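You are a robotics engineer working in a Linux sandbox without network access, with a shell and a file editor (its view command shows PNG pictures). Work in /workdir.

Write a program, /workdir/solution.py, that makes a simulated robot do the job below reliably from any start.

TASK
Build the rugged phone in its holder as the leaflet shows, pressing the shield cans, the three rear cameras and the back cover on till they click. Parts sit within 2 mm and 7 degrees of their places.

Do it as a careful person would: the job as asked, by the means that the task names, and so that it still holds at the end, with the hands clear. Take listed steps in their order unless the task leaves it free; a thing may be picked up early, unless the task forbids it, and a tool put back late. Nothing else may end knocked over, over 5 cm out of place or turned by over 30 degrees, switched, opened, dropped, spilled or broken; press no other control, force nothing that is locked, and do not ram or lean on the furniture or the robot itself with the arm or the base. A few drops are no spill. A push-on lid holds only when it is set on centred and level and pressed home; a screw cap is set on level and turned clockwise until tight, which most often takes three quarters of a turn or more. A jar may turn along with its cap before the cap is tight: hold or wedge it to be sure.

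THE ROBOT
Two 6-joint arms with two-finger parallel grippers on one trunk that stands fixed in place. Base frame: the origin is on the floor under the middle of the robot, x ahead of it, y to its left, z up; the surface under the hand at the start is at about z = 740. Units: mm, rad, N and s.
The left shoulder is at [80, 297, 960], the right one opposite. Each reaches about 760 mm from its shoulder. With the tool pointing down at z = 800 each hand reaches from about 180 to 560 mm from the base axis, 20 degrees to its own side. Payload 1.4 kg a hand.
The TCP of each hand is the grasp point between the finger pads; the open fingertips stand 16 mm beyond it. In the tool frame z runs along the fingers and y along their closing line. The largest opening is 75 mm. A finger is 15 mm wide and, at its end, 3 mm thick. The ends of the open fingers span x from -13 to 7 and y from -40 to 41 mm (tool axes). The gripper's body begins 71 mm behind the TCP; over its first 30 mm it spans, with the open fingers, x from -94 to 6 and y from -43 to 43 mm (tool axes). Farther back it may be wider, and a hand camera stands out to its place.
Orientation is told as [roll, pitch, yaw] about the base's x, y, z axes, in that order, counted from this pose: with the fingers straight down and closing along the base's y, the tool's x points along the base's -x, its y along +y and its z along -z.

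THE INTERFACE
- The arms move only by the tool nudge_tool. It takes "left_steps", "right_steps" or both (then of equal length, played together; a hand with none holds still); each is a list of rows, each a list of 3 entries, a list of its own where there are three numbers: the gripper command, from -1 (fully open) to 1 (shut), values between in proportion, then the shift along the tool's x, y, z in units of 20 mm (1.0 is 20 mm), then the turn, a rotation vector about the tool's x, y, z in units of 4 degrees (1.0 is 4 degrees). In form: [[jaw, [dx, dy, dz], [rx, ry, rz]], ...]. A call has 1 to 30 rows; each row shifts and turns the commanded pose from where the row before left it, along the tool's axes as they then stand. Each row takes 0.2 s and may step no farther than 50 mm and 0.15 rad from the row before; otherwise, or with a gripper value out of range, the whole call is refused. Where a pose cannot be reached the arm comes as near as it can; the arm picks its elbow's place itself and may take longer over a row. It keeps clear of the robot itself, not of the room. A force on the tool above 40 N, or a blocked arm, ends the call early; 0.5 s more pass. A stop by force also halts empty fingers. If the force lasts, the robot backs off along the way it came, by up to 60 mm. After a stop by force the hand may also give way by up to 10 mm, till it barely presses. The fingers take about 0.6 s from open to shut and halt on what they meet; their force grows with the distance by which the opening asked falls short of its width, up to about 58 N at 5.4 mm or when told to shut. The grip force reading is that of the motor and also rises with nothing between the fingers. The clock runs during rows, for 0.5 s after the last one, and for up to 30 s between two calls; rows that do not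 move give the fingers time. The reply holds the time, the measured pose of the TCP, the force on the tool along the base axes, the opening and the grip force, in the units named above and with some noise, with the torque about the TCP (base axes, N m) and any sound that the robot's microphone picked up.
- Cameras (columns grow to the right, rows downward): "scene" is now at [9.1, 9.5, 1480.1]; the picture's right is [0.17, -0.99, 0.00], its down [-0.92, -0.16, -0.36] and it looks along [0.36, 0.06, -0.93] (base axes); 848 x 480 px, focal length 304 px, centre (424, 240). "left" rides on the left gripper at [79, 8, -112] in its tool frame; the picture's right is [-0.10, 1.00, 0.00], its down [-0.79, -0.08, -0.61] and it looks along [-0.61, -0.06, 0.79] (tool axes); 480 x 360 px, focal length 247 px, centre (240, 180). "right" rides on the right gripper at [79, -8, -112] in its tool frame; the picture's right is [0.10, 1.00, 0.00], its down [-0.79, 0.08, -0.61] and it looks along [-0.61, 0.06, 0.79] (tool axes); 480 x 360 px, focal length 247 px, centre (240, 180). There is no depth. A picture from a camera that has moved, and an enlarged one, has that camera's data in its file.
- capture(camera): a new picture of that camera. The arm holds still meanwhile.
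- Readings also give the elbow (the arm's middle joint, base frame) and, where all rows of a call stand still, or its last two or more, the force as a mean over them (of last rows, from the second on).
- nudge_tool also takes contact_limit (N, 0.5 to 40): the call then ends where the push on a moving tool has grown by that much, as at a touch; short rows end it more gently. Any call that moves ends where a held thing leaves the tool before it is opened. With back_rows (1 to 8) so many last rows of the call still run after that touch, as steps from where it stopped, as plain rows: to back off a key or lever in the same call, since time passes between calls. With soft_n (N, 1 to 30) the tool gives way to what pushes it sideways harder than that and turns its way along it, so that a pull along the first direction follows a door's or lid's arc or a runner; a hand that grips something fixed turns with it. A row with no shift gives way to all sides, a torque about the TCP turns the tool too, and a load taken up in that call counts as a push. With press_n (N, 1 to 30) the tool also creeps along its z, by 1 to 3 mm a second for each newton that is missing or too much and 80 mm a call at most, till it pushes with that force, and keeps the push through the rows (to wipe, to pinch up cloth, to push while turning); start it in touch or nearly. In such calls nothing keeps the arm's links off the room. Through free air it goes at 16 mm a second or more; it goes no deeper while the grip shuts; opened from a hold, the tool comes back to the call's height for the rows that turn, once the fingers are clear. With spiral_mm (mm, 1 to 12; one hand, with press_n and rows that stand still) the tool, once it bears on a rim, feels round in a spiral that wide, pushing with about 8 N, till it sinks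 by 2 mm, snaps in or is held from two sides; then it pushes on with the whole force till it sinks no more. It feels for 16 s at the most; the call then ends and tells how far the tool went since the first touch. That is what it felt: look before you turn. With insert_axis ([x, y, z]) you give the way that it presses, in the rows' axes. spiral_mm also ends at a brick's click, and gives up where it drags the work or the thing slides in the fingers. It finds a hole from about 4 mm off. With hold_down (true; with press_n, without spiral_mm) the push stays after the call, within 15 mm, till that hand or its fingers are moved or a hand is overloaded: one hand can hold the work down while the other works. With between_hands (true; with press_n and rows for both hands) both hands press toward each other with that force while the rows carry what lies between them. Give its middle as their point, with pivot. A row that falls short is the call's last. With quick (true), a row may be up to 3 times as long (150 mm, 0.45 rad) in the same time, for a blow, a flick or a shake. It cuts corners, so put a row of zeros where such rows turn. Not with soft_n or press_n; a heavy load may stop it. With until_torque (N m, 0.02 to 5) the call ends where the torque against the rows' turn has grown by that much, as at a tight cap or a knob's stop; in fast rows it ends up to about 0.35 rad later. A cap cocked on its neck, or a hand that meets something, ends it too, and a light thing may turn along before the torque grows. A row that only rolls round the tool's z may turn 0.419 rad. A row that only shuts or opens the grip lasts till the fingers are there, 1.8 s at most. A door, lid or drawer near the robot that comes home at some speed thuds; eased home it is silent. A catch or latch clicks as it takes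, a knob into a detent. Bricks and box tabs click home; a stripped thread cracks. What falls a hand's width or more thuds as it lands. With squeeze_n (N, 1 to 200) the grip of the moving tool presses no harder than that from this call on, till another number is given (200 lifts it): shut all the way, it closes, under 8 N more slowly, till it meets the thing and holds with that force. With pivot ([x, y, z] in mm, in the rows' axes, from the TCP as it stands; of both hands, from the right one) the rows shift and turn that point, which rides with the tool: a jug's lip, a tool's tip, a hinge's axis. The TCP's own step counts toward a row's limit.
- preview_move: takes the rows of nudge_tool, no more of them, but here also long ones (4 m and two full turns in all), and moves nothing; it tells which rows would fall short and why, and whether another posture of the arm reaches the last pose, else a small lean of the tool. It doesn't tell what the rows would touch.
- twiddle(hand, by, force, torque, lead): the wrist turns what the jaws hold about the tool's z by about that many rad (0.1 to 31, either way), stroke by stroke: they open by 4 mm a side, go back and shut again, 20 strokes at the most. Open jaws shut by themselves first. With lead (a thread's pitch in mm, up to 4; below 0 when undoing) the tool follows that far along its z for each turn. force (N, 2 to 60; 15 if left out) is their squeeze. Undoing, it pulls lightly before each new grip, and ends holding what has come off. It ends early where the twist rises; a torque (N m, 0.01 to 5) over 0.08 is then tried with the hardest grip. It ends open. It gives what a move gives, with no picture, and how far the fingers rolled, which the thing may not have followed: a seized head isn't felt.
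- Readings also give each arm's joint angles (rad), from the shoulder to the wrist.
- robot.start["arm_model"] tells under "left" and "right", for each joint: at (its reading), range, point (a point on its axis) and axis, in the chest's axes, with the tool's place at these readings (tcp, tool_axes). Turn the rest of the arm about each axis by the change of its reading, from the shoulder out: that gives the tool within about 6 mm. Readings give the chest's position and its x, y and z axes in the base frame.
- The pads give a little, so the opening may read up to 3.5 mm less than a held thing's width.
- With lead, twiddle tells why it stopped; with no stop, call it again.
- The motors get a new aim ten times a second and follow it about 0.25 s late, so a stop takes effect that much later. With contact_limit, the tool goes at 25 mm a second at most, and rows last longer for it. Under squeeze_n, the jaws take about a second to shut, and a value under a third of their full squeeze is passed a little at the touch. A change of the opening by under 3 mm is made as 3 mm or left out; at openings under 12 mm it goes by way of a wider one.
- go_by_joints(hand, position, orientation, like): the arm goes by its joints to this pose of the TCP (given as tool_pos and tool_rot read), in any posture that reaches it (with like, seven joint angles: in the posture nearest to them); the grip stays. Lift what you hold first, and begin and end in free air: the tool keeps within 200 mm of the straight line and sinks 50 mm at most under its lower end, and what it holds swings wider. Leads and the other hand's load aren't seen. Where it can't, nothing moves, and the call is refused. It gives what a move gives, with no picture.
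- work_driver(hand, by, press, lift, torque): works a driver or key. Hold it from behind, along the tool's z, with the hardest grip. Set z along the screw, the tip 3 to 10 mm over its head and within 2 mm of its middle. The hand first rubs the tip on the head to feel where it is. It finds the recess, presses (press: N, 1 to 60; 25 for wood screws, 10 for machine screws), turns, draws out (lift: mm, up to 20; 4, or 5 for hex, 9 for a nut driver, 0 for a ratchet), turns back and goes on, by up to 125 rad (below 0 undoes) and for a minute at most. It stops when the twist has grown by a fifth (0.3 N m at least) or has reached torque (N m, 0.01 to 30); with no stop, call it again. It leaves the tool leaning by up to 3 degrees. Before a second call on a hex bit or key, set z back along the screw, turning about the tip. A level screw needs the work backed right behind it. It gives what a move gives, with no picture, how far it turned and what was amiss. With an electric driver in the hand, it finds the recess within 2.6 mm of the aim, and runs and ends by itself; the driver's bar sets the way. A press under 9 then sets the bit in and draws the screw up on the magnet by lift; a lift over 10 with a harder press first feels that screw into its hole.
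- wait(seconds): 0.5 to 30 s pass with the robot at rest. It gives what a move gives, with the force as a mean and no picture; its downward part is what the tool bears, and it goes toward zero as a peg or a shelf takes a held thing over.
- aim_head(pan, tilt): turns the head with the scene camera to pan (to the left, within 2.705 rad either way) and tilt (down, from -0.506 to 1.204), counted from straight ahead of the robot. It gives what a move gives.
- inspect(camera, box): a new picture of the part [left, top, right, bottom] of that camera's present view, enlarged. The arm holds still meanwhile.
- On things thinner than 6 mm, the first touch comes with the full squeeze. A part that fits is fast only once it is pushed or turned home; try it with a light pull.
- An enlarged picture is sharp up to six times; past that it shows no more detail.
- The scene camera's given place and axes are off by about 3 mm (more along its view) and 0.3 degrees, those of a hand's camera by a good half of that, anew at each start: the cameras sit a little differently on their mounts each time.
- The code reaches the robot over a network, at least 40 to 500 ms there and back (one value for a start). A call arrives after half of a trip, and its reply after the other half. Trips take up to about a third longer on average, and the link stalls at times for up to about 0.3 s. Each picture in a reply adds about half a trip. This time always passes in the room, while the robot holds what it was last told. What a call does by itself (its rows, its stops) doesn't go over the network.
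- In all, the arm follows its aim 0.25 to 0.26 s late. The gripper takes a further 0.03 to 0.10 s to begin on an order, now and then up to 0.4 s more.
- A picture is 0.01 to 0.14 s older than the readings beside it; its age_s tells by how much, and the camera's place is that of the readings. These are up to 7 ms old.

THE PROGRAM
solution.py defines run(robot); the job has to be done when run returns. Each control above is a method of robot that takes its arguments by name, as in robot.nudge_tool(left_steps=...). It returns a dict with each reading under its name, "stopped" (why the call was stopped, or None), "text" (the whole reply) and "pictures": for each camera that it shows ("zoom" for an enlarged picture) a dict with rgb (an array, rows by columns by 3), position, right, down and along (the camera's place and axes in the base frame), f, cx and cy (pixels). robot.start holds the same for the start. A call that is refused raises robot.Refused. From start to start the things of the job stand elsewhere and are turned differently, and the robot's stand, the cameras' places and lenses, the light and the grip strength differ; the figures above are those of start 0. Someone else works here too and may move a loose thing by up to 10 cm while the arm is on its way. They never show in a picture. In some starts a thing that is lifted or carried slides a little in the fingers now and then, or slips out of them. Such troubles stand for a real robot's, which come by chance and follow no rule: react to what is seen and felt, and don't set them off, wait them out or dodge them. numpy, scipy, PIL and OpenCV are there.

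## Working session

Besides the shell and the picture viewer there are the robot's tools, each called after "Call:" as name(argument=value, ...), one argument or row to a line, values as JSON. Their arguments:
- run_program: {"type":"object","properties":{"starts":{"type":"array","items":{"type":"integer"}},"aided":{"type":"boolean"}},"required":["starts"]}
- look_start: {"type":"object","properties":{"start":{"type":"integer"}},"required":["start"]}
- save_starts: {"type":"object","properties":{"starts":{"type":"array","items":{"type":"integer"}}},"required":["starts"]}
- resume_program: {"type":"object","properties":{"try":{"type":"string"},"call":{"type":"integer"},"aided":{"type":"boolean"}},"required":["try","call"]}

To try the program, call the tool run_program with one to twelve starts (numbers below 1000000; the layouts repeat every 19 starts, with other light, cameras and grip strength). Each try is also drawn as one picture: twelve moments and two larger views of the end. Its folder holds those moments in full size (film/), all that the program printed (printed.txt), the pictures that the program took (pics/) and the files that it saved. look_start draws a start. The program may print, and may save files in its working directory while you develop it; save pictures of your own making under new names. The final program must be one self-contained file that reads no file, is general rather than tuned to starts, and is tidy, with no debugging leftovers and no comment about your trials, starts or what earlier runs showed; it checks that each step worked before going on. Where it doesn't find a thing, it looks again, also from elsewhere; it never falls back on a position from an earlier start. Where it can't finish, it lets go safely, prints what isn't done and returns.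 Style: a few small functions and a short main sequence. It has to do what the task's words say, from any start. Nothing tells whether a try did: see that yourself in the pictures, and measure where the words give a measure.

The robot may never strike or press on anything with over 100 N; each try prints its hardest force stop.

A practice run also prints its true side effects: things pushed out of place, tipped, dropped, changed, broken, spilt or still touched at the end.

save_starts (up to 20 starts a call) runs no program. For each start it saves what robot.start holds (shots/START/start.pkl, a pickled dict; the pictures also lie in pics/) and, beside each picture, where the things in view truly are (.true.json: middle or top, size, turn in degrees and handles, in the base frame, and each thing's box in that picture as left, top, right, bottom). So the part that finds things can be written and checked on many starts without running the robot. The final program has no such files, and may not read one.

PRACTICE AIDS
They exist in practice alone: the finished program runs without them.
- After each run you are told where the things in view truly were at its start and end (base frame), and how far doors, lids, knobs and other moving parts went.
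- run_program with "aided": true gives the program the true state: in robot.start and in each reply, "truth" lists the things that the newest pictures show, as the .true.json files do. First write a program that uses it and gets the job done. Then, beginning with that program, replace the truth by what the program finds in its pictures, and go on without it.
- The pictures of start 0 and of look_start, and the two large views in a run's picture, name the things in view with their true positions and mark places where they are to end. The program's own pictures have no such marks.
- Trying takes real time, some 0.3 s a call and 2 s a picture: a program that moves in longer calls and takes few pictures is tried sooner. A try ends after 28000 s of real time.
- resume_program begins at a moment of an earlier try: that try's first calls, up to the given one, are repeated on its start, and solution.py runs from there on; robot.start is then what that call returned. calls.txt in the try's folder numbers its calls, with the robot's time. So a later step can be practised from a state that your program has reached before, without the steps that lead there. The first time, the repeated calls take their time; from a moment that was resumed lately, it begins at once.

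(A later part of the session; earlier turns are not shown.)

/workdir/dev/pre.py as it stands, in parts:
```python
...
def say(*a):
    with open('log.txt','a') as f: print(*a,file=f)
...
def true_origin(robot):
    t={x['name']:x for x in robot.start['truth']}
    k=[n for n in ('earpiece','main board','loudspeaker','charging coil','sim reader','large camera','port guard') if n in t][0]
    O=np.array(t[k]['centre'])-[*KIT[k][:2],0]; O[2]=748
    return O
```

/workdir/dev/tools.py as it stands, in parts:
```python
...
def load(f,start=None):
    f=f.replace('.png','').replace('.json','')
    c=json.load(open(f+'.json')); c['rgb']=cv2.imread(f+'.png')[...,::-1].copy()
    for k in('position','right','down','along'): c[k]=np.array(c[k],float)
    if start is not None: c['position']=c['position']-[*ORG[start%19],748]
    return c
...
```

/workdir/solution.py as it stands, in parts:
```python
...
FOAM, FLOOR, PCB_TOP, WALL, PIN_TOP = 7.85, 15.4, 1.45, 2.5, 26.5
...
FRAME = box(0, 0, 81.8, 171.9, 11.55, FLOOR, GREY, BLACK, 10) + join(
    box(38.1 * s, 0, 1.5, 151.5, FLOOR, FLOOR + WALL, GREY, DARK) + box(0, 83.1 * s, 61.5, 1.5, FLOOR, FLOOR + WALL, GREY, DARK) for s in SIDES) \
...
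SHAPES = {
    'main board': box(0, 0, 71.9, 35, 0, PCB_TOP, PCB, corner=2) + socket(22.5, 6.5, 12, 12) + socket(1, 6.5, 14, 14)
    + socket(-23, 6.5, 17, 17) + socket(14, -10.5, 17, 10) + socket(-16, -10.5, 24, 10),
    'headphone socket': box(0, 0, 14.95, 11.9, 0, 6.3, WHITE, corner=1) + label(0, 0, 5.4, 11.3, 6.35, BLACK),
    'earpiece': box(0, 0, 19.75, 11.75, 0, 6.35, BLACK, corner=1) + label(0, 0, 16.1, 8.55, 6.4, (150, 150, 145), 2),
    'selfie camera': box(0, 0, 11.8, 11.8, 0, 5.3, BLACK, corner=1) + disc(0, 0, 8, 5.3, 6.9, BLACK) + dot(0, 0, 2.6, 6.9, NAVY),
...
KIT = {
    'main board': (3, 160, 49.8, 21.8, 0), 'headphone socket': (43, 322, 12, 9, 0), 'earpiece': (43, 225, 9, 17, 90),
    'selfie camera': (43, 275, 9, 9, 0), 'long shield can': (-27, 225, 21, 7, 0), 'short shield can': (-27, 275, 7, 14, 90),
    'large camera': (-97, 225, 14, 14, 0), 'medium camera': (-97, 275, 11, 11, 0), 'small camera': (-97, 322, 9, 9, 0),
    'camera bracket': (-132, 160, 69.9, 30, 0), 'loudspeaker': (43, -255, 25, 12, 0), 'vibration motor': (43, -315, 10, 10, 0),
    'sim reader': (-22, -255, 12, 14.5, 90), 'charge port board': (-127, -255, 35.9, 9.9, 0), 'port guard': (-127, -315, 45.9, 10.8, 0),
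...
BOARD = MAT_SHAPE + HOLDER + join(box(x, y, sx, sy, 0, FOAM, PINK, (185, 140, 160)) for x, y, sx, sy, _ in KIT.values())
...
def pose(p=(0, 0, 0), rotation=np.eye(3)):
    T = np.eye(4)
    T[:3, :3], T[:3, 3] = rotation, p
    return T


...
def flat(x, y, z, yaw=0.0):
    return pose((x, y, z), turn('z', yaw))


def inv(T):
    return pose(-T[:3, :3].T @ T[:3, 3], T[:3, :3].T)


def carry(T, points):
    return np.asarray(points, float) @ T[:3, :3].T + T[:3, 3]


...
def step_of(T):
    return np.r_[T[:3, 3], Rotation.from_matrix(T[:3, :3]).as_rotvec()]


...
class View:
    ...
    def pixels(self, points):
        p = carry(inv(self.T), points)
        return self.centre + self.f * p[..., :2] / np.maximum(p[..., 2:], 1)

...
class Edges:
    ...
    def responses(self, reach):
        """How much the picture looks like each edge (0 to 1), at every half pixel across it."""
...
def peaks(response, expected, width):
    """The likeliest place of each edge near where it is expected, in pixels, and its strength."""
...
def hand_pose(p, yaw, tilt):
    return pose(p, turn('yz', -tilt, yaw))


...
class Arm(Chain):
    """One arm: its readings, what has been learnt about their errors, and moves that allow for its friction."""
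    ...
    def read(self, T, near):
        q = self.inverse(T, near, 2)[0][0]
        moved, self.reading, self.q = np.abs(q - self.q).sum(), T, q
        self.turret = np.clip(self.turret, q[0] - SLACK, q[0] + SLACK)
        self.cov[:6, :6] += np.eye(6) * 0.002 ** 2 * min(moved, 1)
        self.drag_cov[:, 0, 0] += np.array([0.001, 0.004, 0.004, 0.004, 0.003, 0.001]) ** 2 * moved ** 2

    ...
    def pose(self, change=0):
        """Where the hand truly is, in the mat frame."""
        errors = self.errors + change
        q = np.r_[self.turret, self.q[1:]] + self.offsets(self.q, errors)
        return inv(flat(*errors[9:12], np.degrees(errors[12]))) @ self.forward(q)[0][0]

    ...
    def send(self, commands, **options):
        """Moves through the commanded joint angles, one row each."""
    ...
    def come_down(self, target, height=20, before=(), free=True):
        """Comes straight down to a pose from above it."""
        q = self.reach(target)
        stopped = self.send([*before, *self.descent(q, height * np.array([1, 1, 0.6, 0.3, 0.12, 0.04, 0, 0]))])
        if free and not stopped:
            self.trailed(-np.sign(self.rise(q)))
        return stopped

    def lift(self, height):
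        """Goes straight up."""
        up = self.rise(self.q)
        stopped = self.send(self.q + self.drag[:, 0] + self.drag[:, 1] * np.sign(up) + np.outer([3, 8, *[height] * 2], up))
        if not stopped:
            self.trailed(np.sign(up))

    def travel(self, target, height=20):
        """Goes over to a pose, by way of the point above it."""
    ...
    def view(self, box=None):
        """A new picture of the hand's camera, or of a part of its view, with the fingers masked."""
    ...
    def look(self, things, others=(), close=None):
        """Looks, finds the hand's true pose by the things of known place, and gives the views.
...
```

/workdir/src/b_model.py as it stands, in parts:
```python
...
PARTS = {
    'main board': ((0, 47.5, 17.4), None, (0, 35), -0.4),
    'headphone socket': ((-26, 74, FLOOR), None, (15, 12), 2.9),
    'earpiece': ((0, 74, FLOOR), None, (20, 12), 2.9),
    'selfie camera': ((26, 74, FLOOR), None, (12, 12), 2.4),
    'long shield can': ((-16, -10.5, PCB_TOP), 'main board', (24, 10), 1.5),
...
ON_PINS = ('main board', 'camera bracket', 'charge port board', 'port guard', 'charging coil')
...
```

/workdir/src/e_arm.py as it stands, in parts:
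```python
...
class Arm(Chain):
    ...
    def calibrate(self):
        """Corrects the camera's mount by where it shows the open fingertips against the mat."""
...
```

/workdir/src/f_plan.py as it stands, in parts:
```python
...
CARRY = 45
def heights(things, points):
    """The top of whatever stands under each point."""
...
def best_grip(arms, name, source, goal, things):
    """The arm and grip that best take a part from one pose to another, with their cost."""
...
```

```bash
cd /workdir && cat src/e_arm.py src/f_plan.py
```

```text
# ---------------------------------------------------------------- arms
# A hand's pose has its origin between the ends of the fingers, y along the closing line, z up the fingers and
# x away from its camera.

UPRIGHT = np.diag([-1.0, 1.0, -1.0])
TIPS = pose((2, 0, 16), UPRIGHT)
JOINTS = [0, 1, 3, 4, 5, 6]
STIFFNESS = np.array([80, 80, 80, 10, 10, 10]) * 1000.0
FRICTION = np.array([0.0045, 0.013, 0.009, 0.007, 0.0085, 0.005])
SLACK, BENT = 0.0025, 0.42
# A finger's sections: height, the far edge's x and the thickness.
FINGER = np.array([[0, 8, 3.2], [20, 26, 7.5], [60, 67, 24], [75, 80, 27]])
FINGERTIPS = np.array([[-4, -39.35, 0.65], [-4, 39.35, 0.65]])


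class Failed(Exception):
    """A step didn't work."""


class Stopped(Failed):
    """The robot ended a move early."""


def hand_pose(p, yaw, tilt):
    return pose(p, turn('yz', -tilt, yaw))


class Chain:
    """The joints and links of one arm, in the base frame."""

    def __init__(self, start, side):
        model, chest = start['arm_model'][side], np.array(start['chest position'])
        self.at, self.range = np.array(model['at'])[JOINTS], np.array(model['range'])[JOINTS].T + [[0.02], [-0.02]]
        self.range[0, 2] = BENT
        self.points, self.axes = np.array(model['point'])[JOINTS] + chest, unit(np.array(model['axis'])[JOINTS])
        self.home = pose(model['tcp'] + chest, Rotation.from_matrix(np.transpose(model['tool_axes'])).as_matrix()) @ TIPS

    def forward(self, q):
        """The hand's poses and Jacobians for rows of joint angles."""
        q = np.atleast_2d(q)
        spins = Rotation.from_rotvec(((q - self.at)[..., None] * self.axes).reshape(-1, 3)).as_matrix().reshape(-1, 6, 3, 3)
        T, axes, points = np.tile(np.eye(4), (len(q), 1, 1)), np.zeros((len(q), 6, 3)), np.zeros((len(q), 6, 3))
        for j in range(6):
            axes[:, j], points[:, j] = T[:, :3, :3] @ self.axes[j], T[:, :3, :3] @ self.points[j] + T[:, :3, 3]
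            T[:, :3, :3] = T[:, :3, :3] @ spins[:, j]
            T[:, :3, 3] = points[:, j] - T[:, :3, :3] @ self.points[j]
        T = T @ self.home
        return T, np.concatenate([np.cross(axes, T[:, None, :3, 3] - points), axes], 2).mT

    def inverse(self, T, q=None, rounds=20, offsets=0):
        """Joint angles for the hand's poses, and by how many mm each falls short."""
        T, scale = np.reshape(T, (-1, 4, 4)), np.array([1, 1, 1, 200, 200, 200])
        if q is None:
            bearing = np.arctan2(*(T[:, :2, 3] - self.points[0, :2]).T[::-1])
            roll = (np.arctan2(-T[:, 0, 1], T[:, 1, 1]) - bearing + np.pi) % (2 * np.pi) - np.pi
            q = np.c_[-bearing, np.tile([0.8, 1.3, 1.0, 1.57], (len(T), 1)), roll]
        q = np.atleast_2d(q)
        for _ in range(rounds):
            now, J = self.forward(q + offsets)
            gap = scale * np.c_[T[:, :3, 3] - now[:, :3, 3], Rotation.from_matrix(T[:, :3, :3] @ now[:, :3, :3].mT).as_rotvec()]
            J, step = J * scale[:, None], 0 * q
            for _ in range(2):
                J = J * ~((q <= self.range[0]) & (step < 0) | (q >= self.range[1]) & (step > 0))[:, None]
                step = np.linalg.solve(J.mT @ J + 4 * np.eye(6), J.mT @ gap[..., None])[..., 0]
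            q = np.clip(q + step / np.maximum(1, np.abs(step).max(1, keepdims=True) / 0.3), *self.range)
        return q, np.linalg.norm(gap, axis=1)


class Arm(Chain):
    """One arm: its readings, what has been learnt about their errors, and moves that allow for its friction."""

    def __init__(self, robot, side):
        super().__init__(robot.start, side)
        self.robot, self.side, self.jaw = robot, side, 75.0
        # The readings' errors: six joint offsets, the sag of three joints under load, and the mat's place and turn.
        self.errors, self.cov = np.zeros(13), np.diag(np.r_[[0.04] * 6, [0.015] * 3, 8, 8, 6, 0.01] ** 2)
        # How far each joint trails its command: whichever way it moves, and on top of that against its motion.
        self.drag, self.drag_cov = np.c_[np.zeros(6), FRICTION], np.tile(np.diag([0.005, 0.002]) ** 2, (6, 1, 1))
        self.q = np.array(robot.start[side + '_joint angles'])[JOINTS]
        self.turret = self.q[0]
        self.note(robot.start)
        self.aim, self.command = self.reading, self.q
        self.camera = self.mount = inv(self.reading) @ camera_pose(robot.start['pictures'][side])
        self.reset(self.q)

    def note(self, reply):
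        """Takes in the readings of a reply."""
        self.reply, self.width, self.force = reply, reply[self.side + '_width'], np.array(reply[self.side + '_force'])
        axes = Rotation.from_euler('xyz', reply[self.side + '_tool_rot']).as_matrix() @ UPRIGHT
        self.read(pose(reply[self.side + '_tool_pos'], axes) @ TIPS, np.array(reply[self.side + '_joint angles'])[JOINTS])

    def read(self, T, near):
        q = self.inverse(T, near, 2)[0][0]
        moved, self.reading, self.q = np.abs(q - self.q).sum(), T, q
        self.turret = np.clip(self.turret, q[0] - SLACK, q[0] + SLACK)
        self.cov[:6, :6] += np.eye(6) * 0.002 ** 2 * min(moved, 1)
        self.drag_cov[:, 0, 0] += np.array([0.001, 0.004, 0.004, 0.004, 0.003, 0.001]) ** 2 * moved ** 2

    def offsets(self, q, errors):
        return errors[:6] + np.r_[0, errors[6:9], 0, 0] * self.forward(q)[1][:, 2] / 300

    def pose(self, change=0):
        """Where the hand truly is, in the mat frame."""
        errors = self.errors + change
        q = np.r_[self.turret, self.q[1:]] + self.offsets(self.q, errors)
        return inv(flat(*errors[9:12], np.degrees(errors[12]))) @ self.forward(q)[0][0]

    def angles(self, targets):
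        """What the joints read with the hand at poses in the mat frame, and by how many mm each falls short."""
        targets = flat(*self.errors[9:12], np.degrees(self.errors[12])) @ targets
        q = self.inverse(targets, rounds=12)[0]
        offsets = self.offsets(q - self.errors[:6], self.errors)
        return self.inverse(targets, q - offsets, 6, offsets)

    def reach(self, target):
        q, short = self.angles(target)
        if short[0] > 1:
            raise Failed('a pose is out of reach')
        return q[0]

    def learn(self, seen, cov):
        """Corrects the errors by the camera's pose as a picture shows it."""
        ahead = self.mount @ pose((0, 0, FOCUS))
        back = inv(self.pose() @ ahead)
        H = np.transpose([step_of(back @ self.pose(d * 1e-5) @ ahead) / 1e-5 for d in np.eye(13)])
        gain = self.cov @ H.T @ np.linalg.inv(H @ self.cov @ H.T + cov)
        self.errors = self.errors + gain @ step_of(back @ seen @ pose((0, 0, FOCUS)))
        self.cov = self.cov - gain @ H @ self.cov
        self.cov = (self.cov + self.cov.T) / 2

    def send(self, commands, **options):
        """Moves through the commanded joint angles, one row each."""
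        rows = []
        for aim in self.forward(np.clip(commands, *self.range))[0]:
            step = step_of(TIPS @ inv(self.aim) @ aim @ inv(TIPS))
            parts = int(max(np.linalg.norm(step[:3]) / 45, np.linalg.norm(step[3:]) / 0.14)) + 1
            for k in range(parts, 0, -1):
                step = step_of(TIPS @ inv(self.aim) @ aim @ inv(TIPS)) / k
                rows.append([float(np.clip(1 - self.jaw / 37.5, -1, 1)), list(step[:3] / 20), list(np.degrees(step[3:]) / 4)])
                self.aim = aim if k == 1 else self.aim @ inv(TIPS) @ step_pose(step) @ TIPS
        self.command = commands[-1]
        for first in range(0, len(rows), 30):
            self.note(self.robot.nudge_tool(**{self.side + '_steps': rows[first:first + 30]}, **options))
            if self.reply['stopped']:
                raise Stopped(self.reply['stopped'])

    def reset(self, command):
        """Goes to a command by its absolute pose: a stop or a push leaves the robot's own aim elsewhere."""
        self.command = np.clip(command, *self.range)
        self.aim = self.forward(self.command)[0][0]
        tool = self.aim @ inv(TIPS)
        self.note(self.robot.go_by_joints(hand=self.side, position=list(tool[:3, 3]), like=list(np.insert(self.command, 2, 0)),
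                                          orientation=list(Rotation.from_matrix(tool[:3, :3] @ UPRIGHT).as_euler('xyz'))))

    def trailed(self, command, way):
        """Learns from how far the joints have stayed behind a command after a free move the given ways."""
        H = np.c_[np.ones(6), way]
        PH = np.einsum('jab,jb->ja', self.drag_cov, H)
        gain = PH / ((PH * H).sum(1) + 0.003 ** 2)[:, None]
        self.drag += gain * np.clip(command - self.q - (self.drag * H).sum(1), -0.012, 0.012)[:, None]
        self.drag_cov -= gain[:, :, None] * PH[:, None]

    def rise(self, q):
        """Joint steps that raise the fingertips by 1 mm, with every joint in motion so that none sticks."""
        J = self.forward(q)[1][0]
        return np.linalg.solve(np.vstack([J[:3], np.eye(6)[[0, 2, 5]]]), [0, 0, 1, 0.0008, -0.0016, 0.0006])

    def descent(self, q, heights):
        """Commands that come down to the joint angles through the given heights above them."""
        up = self.rise(q)
        return q + self.drag[:, 0] - self.drag[:, 1] * np.sign(up) + np.outer(heights, up)

    def come_down(self, target, height=20, before=(), push=0):
        """Comes straight down to a pose from above it, and rests there or bears on it as if push mm deeper."""
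        q = self.reach(target) - np.r_[SLACK, np.zeros(5)]
        commands = self.descent(q, height * np.array([1, 1, 0.6, 0.3, 0.12, 0.04, 0, 0, 0]))
        if push:
            self.send([*before, *commands[:-3], *self.descent(q, [-push / 2, -push, -push])])
        else:
            self.send([*before, *commands, q + self.drag[:, 0]])
            self.trailed(commands[-1], -np.sign(self.rise(q)))

    def lift(self, height):
        """Goes straight up."""
        up = self.rise(self.q)
        self.send(self.q + self.drag[:, 0] + self.drag[:, 1] * np.sign(up) + np.outer([3, min(8, height), height, height], up))

    def travel(self, target, height=20):
        """Goes over to a pose, by way of the point above it."""
        q = self.reach(target)
        ends = np.array([self.command, self.descent(q, [height])[0]])
        places = self.forward(ends)[0][:, :3, 3]
        count = int(max(np.linalg.norm(places[1] - places[0]) / 22, np.abs(ends[1] - ends[0]).max() / 0.09)) + 2
        share = (1 - np.cos(np.pi * np.arange(1, count) / count))[:, None] / 2
        path = ends[0] + share * (ends[1] - ends[0])
        poses = self.forward(path)[0]
        poses[:, :3, 3] = places[0] + share * (places[1] - places[0])
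        self.come_down(target, height, self.inverse(poses, path, 6)[0])

    def grip(self, jaw, **options):
        self.jaw = jaw
        self.send([self.command] * 2, **options)

    def view(self, box=None):
        """A new picture of the hand's camera, or of a part of its view, with the fingers masked."""
        if box is None:
            picture = self.robot.capture(camera=self.side)['pictures'][self.side]
        else:
            picture = self.robot.inspect(camera=self.side, box=[float(b) for b in box])['pictures']['zoom']
        self.read(camera_pose(picture) @ inv(self.camera), self.q)
        view = View(picture, self.mount)
        for s in SIDES:
            corners = np.array([[(x, s * (self.width / 2 + y), z) for x in (-5.3, far) for y in (-0.2, thick + 1)] for z, far, thick in FINGER])
            for k in range(len(FINGER) - 1):
                outline = cv2.convexHull(np.rint(view.pixels(corners[k:k + 2].reshape(-1, 3))).astype(np.int32))
                cv2.fillConvexPoly(view.free, outline, 0)
        view.free[max(0, int(view.pixels(np.array([-5, 40, 74]))[1])):] = 0
        view.free = cv2.erode(view.free, np.ones((7, 7), np.uint8))
        view.T = self.pose() @ self.mount
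        return view

    def calibrate(self):
        """Corrects the camera's mount by where it shows the open fingertips against the mat."""
        rays = []
        for point in FINGERTIPS:
            middle = View(self.robot.start['pictures'][self.side], self.mount).pixels(point)
            view = self.view(np.r_[middle - (40, 30), middle + (40, 30)])
            view.T = self.mount
            rays.append(view.rays(fingertip(view)[None])[0])
        across = np.eye(3) - np.einsum('ka,kb->kab', rays, rays)
        eye = np.linalg.lstsq(np.vstack(across), np.einsum('kab,kb->ka', across, FINGERTIPS).ravel())[0]
        if np.abs(np.einsum('kab,kb->ka', across, FINGERTIPS - eye)).max() > 0.4 or np.linalg.norm(eye - self.camera[:3, 3]) > 9:
            raise Failed('the fingertips are not clear in the picture')
        self.mount = pose(eye, self.mount[:3, :3])
        self.cov[:6, :6] += np.eye(6) * 0.01 ** 2

    def look(self, things, others=(), close=None):
        """Looks, finds the hand's true pose by the things of known place, and gives the views.

        close: a point in the mat frame and the size in mm of what is to be seen enlarged round it.
        """
        views = [self.view()]
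        guess, best = views[0].T, (0, None, None)
        for reach, roll in ((0, 0), (40, 0), (60, 4), (60, -4), (60, 8), (60, -8)):
            views[0].T = guess @ inv(self.mount) @ flat(0, 0, 0, roll) @ self.mount
            best = max(best, (*place_camera(views, things, others, reach), views[0].T), key=lambda b: b[0])
            if best[0] > 0.62:
                break
        share, cov, views[0].T = best
        if share < 0.45:
            raise Failed('the hand camera finds no bearings')
        if close is not None:
            point, size = close
            half = np.clip(size / 2 * views[0].f / np.linalg.norm(point - guess[:3, 3]), 40, 200) * np.array([1, 0.75])
            middle = np.clip(views[0].pixels(point), half, (480, 360) - half)
            views.append(self.view(np.r_[middle - half, middle + half]))
            views[1].T = views[0].T
            share, cov = place_camera(views, things, others, 0, rounds=(5, 3))
        self.learn(views[0].T, 4 * cov + np.diag([0.05] * 3 + [0.0003] * 3) ** 2)
        self.share = share
        for view in views:
            view.T = self.pose() @ self.mount
        return views


# ---------------------------------------------------------------- planning

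TILTS = np.arange(0, 41, 5)
GAPS = (12, 8, 5, 3.5)
CARRY = 45


def heights(things, points):
    """The top of whatever stands under each point."""
    top = np.full(len(points), -8.0)
    for solids, T in things:
        solids, local = np.asarray(solids), carry(inv(T), points)
        beyond = np.maximum(np.abs(local[:, None, :2] - solids[:, :2]) - solids[:, 2:4] + solids[:, 6:7], 0)
        inside = np.linalg.norm(beyond, axis=2) <= solids[:, 6]
        top = np.maximum(top, np.where(inside, points[:, 2:] + solids[:, 5] - local[:, 2:], -8).max(1))
    return top


def overlap(things, hand, width, gap):
    """How much higher the hand has to be for its fingers to clear the things while they open from a width by a gap."""
    points = []
    for z in (0, 1.5, 3, 5, 8, 12):
        far, thick = (np.interp(z, FINGER[:, 0], FINGER[:, k]) for k in (1, 2))
        points += [(x, s * (width / 2 + y), z) for x in np.linspace(-5.5, far + 0.5, 9) for s in SIDES
                   for y in np.linspace(0.4, thick + gap / 2 + 0.3, 6)]
    points = carry(hand, points)
    return (heights(things, points) - points[:, 2]).max()


class Grip:
    """A way to hold a part: the hand's pose in the part's frame, the part's width, and how far the fingers may open."""

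    def __init__(self, name, yaw, tilt, raised=0.0):
        _, _, widths, low = PARTS[name]
        self.name, self.yaw, self.tilt, self.raised, self.gap = name, yaw, tilt, raised, GAPS[0]
        self.width = widths[int(yaw % 180 == 0)]
        slope = np.radians(tilt)
        ahead = 5 * np.cos(slope) - np.interp(tilt, (0, 10, 20, 35), (6.5, 5, 3.5, 2))
        self.hand = flat(0, 0, low + raised, yaw) @ hand_pose((ahead, 0, 5 * np.sin(slope)), 0, tilt)


def strain(arm, hands):
    """What it costs an arm to work at each of the poses: infinite where it can't."""
    q, short = arm.angles(np.array(hands))
    room = np.minimum(q - arm.range[0], arm.range[1] - q)
    return np.where((short < 0.5) & (room.min(1) > 0.1), (np.maximum(0.35 - room, 0) * (1, 1, 20, 10, 10, 5)).sum(1), np.inf)


def best_grip(arms, name, source, goal, things):
    """The arm and grip that best take a part from one pose to another, with their cost."""
    yaws = range(0, 360, 15 if name in ROUND else 90)
    grips = [grip for yaw in yaws for tilt in TILTS for grip in [Grip(name, yaw, tilt)] if grip.width]
    options = []
    for arm in arms:
        costs = strain(arm, [source @ g.hand for g in grips]) + strain(arm, [goal @ g.hand for g in grips])
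        options += [(cost + (abs(g.tilt - 7) / 14) ** 2, arm, g) for cost, g in zip(costs, grips) if cost < np.inf]
    best = (np.inf, None, None)
    for cost, arm, grip in sorted(options, key=lambda option: option[0]):
        if cost > best[0]:
            break
        for gap in GAPS:
            raised = max(overlap(things, goal @ grip.hand, grip.width, gap) - 1.1, overlap(things, source @ grip.hand, grip.width, 6), 0)
            total = cost + 6 * raised + 6 / gap
            if total < best[0] and raised < 1.2:
                best = (total, arm, Grip(name, grip.yaw, grip.tilt, raised))
                best[2].gap = gap
    return best
```

```bash
cd /workdir && cat dev/lib.py dev/pre.py dev/e10.py dev/e9.py; ls runs; ls start0/pics
```

```text
import glob,json,pickle,os,sys,time
for f in sorted(glob.glob('/workdir/src/[a-x]_*.py')): exec(compile(open(f).read(),f,'exec'))
np.set_printoptions(precision=2,suppress=True,linewidth=160)
ORG={0:(410,86),1:(560,-64),2:(510,-14),3:(410,-14),4:(460,86),5:(460,86),6:(510,-14),7:(460,86),8:(460,36),9:(510,86),10:(410,86),11:(460,-14),12:(560,136),13:(410,86),14:(510,36),15:(510,-14),16:(460,36),17:(510,136),18:(510,86)}
def loadpic(f):
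    f=f.replace('.png','').replace('.json','')
    c=json.load(open(f+'.json')); c['rgb']=cv2.imread(f+'.png')[...,::-1].copy(); return c
def loadview(f,start):
    c=loadpic(f); v=View(c,pose(-np.array([*ORG[start%19],748.]))@camera_pose(c)); v.name=f; return v
def kit_things(skip=()):
    return [(BOARD,np.eye(4)),(FRAME,np.eye(4))]+[(SHAPES[n],flat(k[0],k[1],FOAM,k[4])) for n,k in KIT.items() if n in SHAPES and n not in skip and n!='camera bracket']
def draw(view,edges,s=2,reach=3):
    im=cv2.resize(view.rgb.astype(np.uint8)[...,::-1],None,fx=s,fy=s,interpolation=cv2.INTER_CUBIC)
    m=cv2.resize(view.free,im.shape[1::-1],interpolation=cv2.INTER_NEAREST)==0
    im[m]=im[m]//2+np.array([60,0,60],np.uint8)
    for e in edges:
        if not len(e.points): continue
        f,st=peaks(e.responses(reach),np.zeros(len(e.points)),1.0)
        for p,ok in zip(view.pixels(e.points),(st>.35)&(abs(f)<1.2)):
            cv2.circle(im,tuple(np.rint(((p+.5)*s-.5)*16).astype(int)),16,(0,255,0) if ok else (0,0,255),-1,cv2.LINE_AA,4)
    return im
def sheet(ims,cols,out):
    h=max(i.shape[0] for i in ims); w=max(i.shape[1] for i in ims)
    M=np.zeros((-(-len(ims)//cols)*h,cols*w,3),np.uint8)
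    for k,i in enumerate(ims): M[k//cols*h:k//cols*h+i.shape[0],k%cols*w:k%cols*w+i.shape[1]]=i
    cv2.imwrite(out,M)
def rectify(v,T,x0,x1,y0,y1,s=8,grid=5,gain=1.):
    # picture right = +x, up = +y in the frame T
    xs=np.arange(x0,x1,1/s)+.5/s; ys=np.arange(y1,y0,-1/s)-.5/s
    P=np.stack(np.broadcast_arrays(xs[None,:],ys[:,None],0.),-1)
    im=np.clip(v.sample(v.pixels(carry(T,P)))*gain,0,255).astype(np.uint8)[...,::-1].copy()
    for x in range(int(np.ceil(x0/grid))*grid,int(x1)+1,grid):
        for y in range(int(np.ceil(y0/grid))*grid,int(y1)+1,grid):
            cv2.circle(im,(int((x-x0)*s),int((y1-y)*s)),1,(0,255,0) if x%10 or y%10 else (0,0,255),-1)
        if x%10==0: cv2.putText(im,str(x),(int((x-x0)*s)-8,12),0,0.4,(0,255,255),1)
    for y in range(int(np.ceil(y0/10))*10,int(y1)+1,10): cv2.putText(im,str(y),(0,int((y1-y)*s)+4),0,0.4,(0,255,255),1)
    return im
import pickle
ORG={0:(410,86),1:(560,-64),2:(510,-14),3:(410,-14),4:(460,86),5:(460,86),6:(510,-14),7:(460,86),8:(460,36),9:(510,86),10:(410,86),11:(460,-14),12:(560,136),13:(410,86),14:(510,36),15:(510,-14),16:(460,36),17:(510,136),18:(510,86)}
np.set_printoptions(precision=2,suppress=True,linewidth=200)
def say(*a):
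    with open('log.txt','a') as f: print(*a,file=f)
def kit_things(skip=()):
    return [(BOARD,np.eye(4)),(FRAME,np.eye(4))]+[(SHAPES[n],flat(k[0],k[1],FOAM,k[4])) for n,k in KIT.items() if n in SHAPES and n not in skip and n!='camera bracket']
def true_origin(robot):
    t={x['name']:x for x in robot.start['truth']}
    k=[n for n in ('earpiece','main board','loudspeaker','charging coil','sim reader','large camera','port guard') if n in t][0]
    O=np.array(t[k]['centre'])-[*KIT[k][:2],0]; O[2]=748
    return O
def run(robot):
    O=true_origin(robot); A=Arm(robot,'left'); A.errors[9:12]=O; A.jaw=30
    T=hand_pose((0,60,50),-20,12)
    def wait(tag,ts=(1,2,4,8)):
        for t in ts:
            q=A.q; p=A.reading[:3,3]; A.note(robot.wait(seconds=t)); say(tag,t,'off',((A.command-q)*1000).round(1),'moved',((A.q-q)*1000).round(2),A.reading[:3,3]-p)
    A.travel(T); wait('held')
    q=A.q; A.grip(60); say('grip',((A.q-q)*1000).round(2)); q=A.q; A.grip(20); say('grip',((A.q-q)*1000).round(2))
    for share in (0,.3,-.3,.6,-.6,.9,-.9):
        q=A.q; A.send([A.q+share*FRICTION*[-1,1,1,-1,-1,-1]]); say('send',share,((A.q-q)*1000).round(2)); wait('share',(2,8))
    for k in range(3):
        A.come_down(T); q=A.q; A.send([A.q]); say('relax',((A.q-q)*1000).round(2)); wait('relaxed',(2,8))
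import pickle
ORG={0:(410,86),1:(560,-64),2:(510,-14),3:(410,-14),4:(460,86),5:(460,86),6:(510,-14),7:(460,86),8:(460,36),9:(510,86),10:(410,86),11:(460,-14),12:(560,136),13:(410,86),14:(510,36),15:(510,-14),16:(460,36),17:(510,136),18:(510,86)}
np.set_printoptions(precision=2,suppress=True,linewidth=160)
def kit_things(skip=()):
    return [(BOARD,np.eye(4)),(FRAME,np.eye(4))]+[(SHAPES[n],flat(k[0],k[1],FOAM,k[4])) for n,k in KIT.items() if n in SHAPES and n not in skip and n!='camera bracket']
def run(robot):
    t={x['name']:x for x in robot.start['truth']}
    k=[n for n in ('earpiece','main board','loudspeaker','charging coil','sim reader','large camera','port guard') if n in t][0]
    O=np.array(t[k]['centre'])-[*KIT[k][:2],0]; O[2]=748
    arms=[Arm(robot,'left'),Arm(robot,'right')]; th=kit_things(); log=[]
    for A in arms: A.errors[9:12]=O
    def look(A,tag,reach=0,zoom=None,**kw):
        T0=A.pose()
        vs=A.look(th,close=(T0[:3,3]-[0,0,5],90) if zoom else None); vs+=[A.view(z) for z in (zoom or ())[1:]]
        d=step_of(inv(T0)@A.pose())*[1,1,1,57,57,57]
        print(A.side[0],tag,round(A.share,2),d,'at',A.pose()[:3,3],'F',A.force)
        log.append(dict(tag=tag,side=A.side,views=[dict(rgb=v.rgb.astype(np.uint8),f=v.f,centre=v.centre,free=v.free,T=v.T) for v in vs],mount=A.mount,width=A.width,hand=A.pose(),sh=A.share,q=A.q,cmd=A.command,**kw))
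    def park(A): A.travel(hand_pose(np.array([250,400 if A.side=='left' else -400,950])-O,0,0))
    park(arms[1])
    for A in arms:
        s=1 if A.side=='left' else -1
        A.travel(hand_pose((0,20*s,90),0,15)); look(A,'first',60)
        A.travel(hand_pose((-10,40*s,50),-60*s,10)); look(A,'second',20)
        A.travel(hand_pose((-68,275 if s>0 else -170,30),0,0))
        look(A,'tips',10,[(160,40,320,160),(140,115,220,175),(260,110,340,170)])
        A.grip(0); A.grip(0)
        look(A,'shut',0,[(160,40,320,160),(200,112,280,172)])
        A.lift(20)
        for tilt in (30,20,10,0,-10):
            if A.angles(hand_pose((-12,-10,10),-30*s,tilt-3))[1][0]>.5: break
            T=hand_pose((-12,-10,30),-30*s,tilt); A.travel(T); look(A,'hover',0,[(160,70,320,190)],tilt=tilt)
            r=A.come_down(hand_pose((-12,-10,FLOOR-9),-30*s,tilt),free=False); look(A,'touch',0,[(160,70,320,190)],tilt=tilt)
            A.lift(20)
        print((A.drag.T*1000).round().tolist()); A.jaw=75; A.lift(40); park(A)
    print('\n'*400)
    pickle.dump(log,open('log.pkl','wb'))
002_start1
003_start14
004_start6
005_start0
006_start0
007_start14
007_start16
007_start18
007_start2
008_start13
009_start10
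009_start3
010_start10
010_start3
011_start10
011_start3
012_start10
012_start3
013_start10
014_start10
014_start3
015_start16
015_start8
016_start11
016_start16
016_start8
017_start0
017_start10
017_start11
017_start16
017_start3
017_start8
018_start0
000_left.json
000_left.png
000_right.json
000_right.png
000_scene.json
000_scene.png
```

View /workdir/start0/pics/000_scene.png

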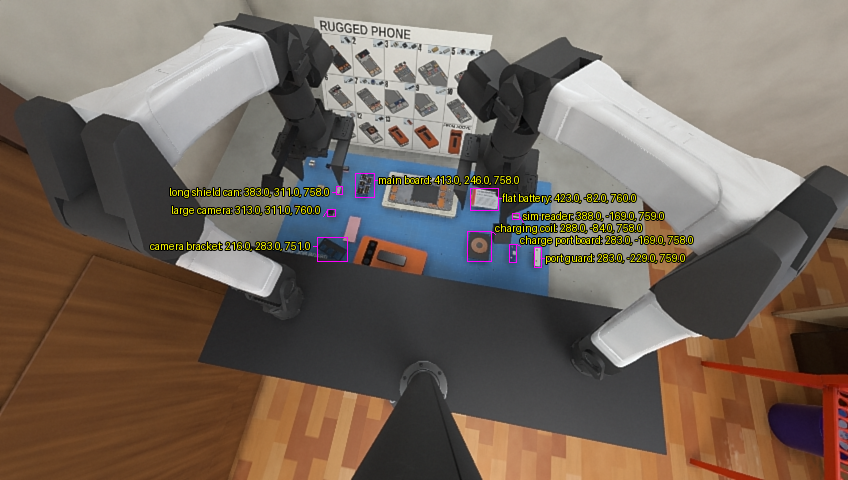

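```bash
cd /workdir && ls v | head -100; ls runs/017_start0; cat runs/017_start0/printed.txt | tail -30; python3 -c "
import json
for t in json.load(open('shots/0/pics/000_scene.true.json')) if True else []: print(t)
" | head -30
```

```text
a.png
b.png
l0.png
l1.png
l10.png
l2.png
l3.png
m0.png
m1.png
calls.txt
film
film.png
log.pkl
pics
printed.txt
solution.py






























time_s
things
```

```bash
cd /workdir && python3 - <<'E'
import re
s=open('src/f_plan.py').read()
s=s.replace('''def overlap(things, hand, width, gap):''','''def near(things, point, radius):
    """The things without their solids that stand farther than a radius from a point."""
    kept = []
    for solids, T in things:
        solids = np.asarray(solids)
        close = np.linalg.norm(np.maximum(np.abs(carry(inv(T), point)[:2] - solids[:, :2]) - solids[:, 2:4], 0), axis=1) < radius
        kept += [(solids[close], T)] * bool(close.any())
    return kept


def overlap(things, hand, width, gap):''')
s=s.replace('''    points = carry(hand, points)
    return (heights(things, points) - points[:, 2]).max()''','''    points = carry(hand, points)
    return (heights(near(things, hand[:3, 3], width / 2 + 25), points) - points[:, 2]).max()''')
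open('src/f_plan.py','w').write(s)
E
cat > src/g_job.py <<'E'


# ---------------------------------------------------------------- the job

RESTING, HELD = (3, 3, 0.05, 0.3, 0.3, 8), (0.4, 0.4, 0.3, 1.5, 1.5, 1.5)


def above(T, height):
    return pose((0, 0, height)) @ T


def extent(name):
    """A part's length, width and height."""
    solids = np.asarray(SHAPES[name])
    return np.r_[2 * (np.abs(solids[:, :2]) + solids[:, 2:4]).max(0), solids[:, 5].max()]


class Bench:
    """What lies where, in the mat frame."""

    def __init__(self):
        self.where = {name: flat(x, y, FOAM, yaw) for name, (x, y, _, _, yaw) in KIT.items() if name != 'camera bracket'}

    def things(self, *skip):
        return [(BOARD, np.eye(4)), (FRAME, np.eye(4))] + [(SHAPES[n], T) for n, T in self.where.items() if n not in skip]

    def goal(self, name):
        place, base = PARTS[name][:2]
        return (self.where[base] if base else np.eye(4)) @ pose(place)


def look_at(bench, arm, name, T):
    """A wide and an enlarged view of a part that is expected at a pose."""
    size = extent(name)
    return arm.look(bench.things(name), [(SHAPES[name], T)], (carry(T, (0, 0, size[2] / 2)), max(70, 1.4 * size.max())))


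def go(arm, target, height=20):
    """Goes up to the carrying height, over to a pose and down to it."""
    now = arm.pose()[2, 3]
    if now < CARRY:
        arm.lift(CARRY + 3 - now)
    arm.travel(target, max(height, CARRY + 5 - target[2, 3]))


def pick(bench, arm, grip):
    """Takes a part and gives its pose in the hand."""
    name = grip.name
    arm.jaw = min(grip.width + 14, 75)
    go(arm, above(bench.where[name] @ grip.hand, 14))
    for attempt in range(7):
        views = look_at(bench, arm, name, bench.where[name])
        bench.where[name], share = locate(SHAPES[name], bench.where[name], views, bench.things(name), RESTING, 0 if attempt else 5)
        target = bench.where[name] @ grip.hand
        off = step_of(inv(target) @ arm.pose())
        say('  pick', attempt, 'share', round(share, 2), 'off', off[:3], np.degrees(off[3:]), 'dz', round(arm.pose()[2, 3] - target[2, 3], 2))
        if abs(arm.pose()[2, 3] - target[2, 3]) < 0.45 + 0.05 * attempt and np.abs(off[:2]).max() < 1.3:
            break
        arm.come_down(target)
    arm.grip(0, squeeze_n=30)
    arm.grip(0)
    views = look_at(bench, arm, name, bench.where[name])
    T, share = locate(SHAPES[name], bench.where[name], views, bench.things(name), (1, 1, 0.1, 1, 1, 3))
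    held = inv(arm.pose()) @ T
    off = step_of(grip.hand @ held)
    say('  gripped', round(arm.width, 2), 'of', grip.width, 'share', round(share, 2), 'in hand', off[:3], np.degrees(off[3:]))
    del bench.where[name]
    return held


def see_held(bench, arm, name, held):
    views = look_at(bench, arm, name, arm.pose() @ held)
    T, share = locate(SHAPES[name], arm.pose() @ held, views, bench.things(name), HELD)
    off = step_of(inv(arm.pose() @ held) @ T)
    say('    held share', round(share, 2), 'slid', off[:3], np.degrees(off[3:]), 'width', round(arm.width, 2))
    return inv(arm.pose()) @ T


def put(bench, arm, grip, held, goal):
    name = grip.name
    rim = PIN_TOP - goal[2, 3] if name in ON_PINS else WALL
    go(arm, above(goal @ inv(held), rim + 10))
    held = see_held(bench, arm, name, held)
    for attempt in range(8):
        arm.come_down(above(goal @ inv(held), rim + 2.5))
        seen = see_held(bench, arm, name, held)
        off = step_of(inv(goal) @ arm.pose() @ seen)
        say('  over', attempt, off[:3], np.degrees(off[3:]))
        if np.linalg.norm(off[:2]) > 0.8 + 0.1 * attempt:
            continue
        arm.come_down(goal @ inv(seen), off[2], push=2.5)
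        seen = see_held(bench, arm, name, held)
        off = step_of(inv(goal) @ arm.pose() @ seen)
        say('  down', attempt, off[:3], np.degrees(off[3:]), 'F', arm.force, arm.reply.get('sound'))
        if off[2] < 1.8:
            break
        arm.lift(15)
    T = arm.pose() @ seen
    arm.send([arm.q + arm.drag[:, 0]])
    arm.grip(grip.width + grip.gap)
    arm.lift(14)
    views = look_at(bench, arm, name, T)
    bench.where[name], share = locate(SHAPES[name], T, views, bench.things(name), (0.5, 0.5, 1.5, 3, 3, 3))
    off = step_of(inv(goal) @ bench.where[name])
    say('  left', round(share, 2), off[:3], np.degrees(off[3:]))
E
cat > dev/hooks.py <<'E'
import time
def draw(view,edges,s=2,reach=3):
    im=cv2.resize(view.rgb.astype(np.uint8)[...,::-1],None,fx=s,fy=s,interpolation=cv2.INTER_CUBIC)
    m=cv2.resize(view.free,im.shape[1::-1],interpolation=cv2.INTER_NEAREST)==0
    im[m]=im[m]//2+np.array([60,0,60],np.uint8)
    for e in edges:
        if not len(e.points): continue
        f,st=peaks(e.responses(reach),np.zeros(len(e.points)),1.0)
        for p,ok in zip(view.pixels(e.points),(st>.35)&(abs(f)<1.2)):
            cv2.circle(im,tuple(np.rint(((p+.5)*s-.5)*16).astype(int)),16,(0,255,0) if ok else (0,0,255),-1,cv2.LINE_AA,4)
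    return im
_locate=locate; COUNT=[0]
def locate(solids,guess,views,others,spread,reach=0):
    T,share=_locate(solids,guess,views,others,spread,reach)
    COUNT[0]+=1
    name=[n for n in SHAPES if SHAPES[n] is solids]
    pickle.dump(dict(name=name,guess=guess,T=T,share=share,spread=spread,reach=reach,others=[(np.asarray(s,np.float32),t) for s,t in others],views=[dict(jpg=cv2.imencode('.png',v.rgb.astype(np.uint8))[1],f=v.f,centre=v.centre,free=cv2.imencode('.png',v.free)[1],T=v.T) for v in views]),open('loc%03d.pkl'%COUNT[0],'wb'))
    with open('log.txt','a') as f: f.write('[%d]'%COUNT[0])
    return T,share
def park(A,O): go(A,hand_pose(np.array([250,400 if A.side=='left' else -400,950])-O,0,0))
E
cat > dev/e11.py <<'E'
def run(robot):
    O=true_origin(robot); arms=[Arm(robot,'left'),Arm(robot,'right')]; bench=Bench()
    for A in arms: A.errors[9:12]=O
    park(arms[1],O)
    A=arms[0]
    A.travel(hand_pose((0,20,90),0,15)); A.look(bench.things())
    A.travel(hand_pose((-68,275,30),0,0)); A.look(bench.things()); A.calibrate(); A.look(bench.things())
    say('mount',step_of(inv(A.camera)@A.mount)[:3])
    for name in list(PARTS)[:4]:
        t=time.time()
        cost,arm,grip=best_grip([A],name,bench.where[name],bench.goal(name),bench.things(name))
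        say(name,round(cost,2),grip.yaw,grip.tilt,round(grip.raised,2),grip.gap,'plan',round(time.time()-t,1))
        held=pick(bench,arm,grip)
        put(bench,arm,grip,held,bench.goal(name))
        say('time',round(time.time()-t),arm.reply['clock'])
    say(arm.reply['text']); say(list(arm.reply))
E
cat > dev/mk.sh <<'E'
#!/bin/bash
cd /workdir; cat src/[a-x]_*.py dev/pre.py dev/hooks.py dev/$1.py > solution.py
E
chmod +x dev/mk.sh; dev/mk.sh e11; python3 -c "import solution"
```

```text
(no output)
```

Call:
run_program(
  starts=[0],
  aided=true,
)

```text
start 0: the program ran to its end; ended at 317 s after 198 calls; force stops 0; side effects: none; picture: runs/019_start0/film.png
truly, at the start (base frame, mm): earpiece middle [453.0, 311.0, 759.0], turned 0.0 degrees; selfie camera middle [453.0, 361.0, 759.0], turned -90.0 degrees; headphone socket middle [453.0, 408.0, 759.0], turned -90.0 degrees; vibration motor middle [453.0, -229.0, 759.0], turned -90.0 degrees; sim reader middle [388.0, -169.0, 759.0], turned 0.0 degrees; antenna strip middle [398.0, -229.0, 759.0], turned -90.0 degrees; antenna strip middle [353.0, -229.0, 759.0], turned -90.0 degrees; main board middle [413.0, 246.0, 758.0], turned -90.0 degrees; camera bracket middle [216.0, 283.0, 751.0], turned -20.0 degrees; charge port board middle [283.0, -169.0, 758.0], turned -90.0 degrees; port guard middle [283.0, -229.0, 759.0], turned -90.0 degrees; flat battery middle [423.0, -82.0, 760.0], turned -90.0 degrees; charging coil middle [288.0, -84.0, 758.0], turned -90.0 degrees; long shield can middle [383.0, 311.0, 758.0], turned -90.0 degrees; short shield can middle [383.0, 361.0, 758.0], turned 0.0 degrees; large camera middle [313.0, 311.0, 760.0], turned -90.0 degrees
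truly, at the end (base frame, mm): earpiece middle [392.0, 157.0, 771.0], turned -21.0 degrees; headphone socket middle [378.0, 161.0, 769.0], turned -100.0 degrees; loudspeaker middle [453.0, -169.0, 759.0], turned -90.0 degrees; sim reader middle [388.0, -169.0, 759.0], turned 0.0 degrees; antenna strip middle [398.0, -229.0, 759.0], turned -90.0 degrees; antenna strip middle [353.0, -229.0, 759.0], turned -90.0 degrees; main board middle [410.0, 134.0, 768.0], turned -90.0 degrees; camera bracket middle [216.0, 283.0, 751.0], turned -20.0 degrees; charge port board middle [283.0, -169.0, 758.0], turned -90.0 degrees; port guard middle [283.0, -229.0, 759.0], turned -90.0 degrees; flat battery middle [423.0, -82.0, 760.0], turned -90.0 degrees; charging coil middle [288.0, -84.0, 758.0], turned -90.0 degrees; long shield can middle [383.0, 311.0, 758.0], turned -90.0 degrees; large camera middle [313.0, 311.0, 760.0], turned -90.0 degrees; medium camera middle [313.0, 361.0, 760.0], turned -90.0 degrees; rugged back cover middle [215.0, 130.0, 760.0], turned -96.0 degrees
```

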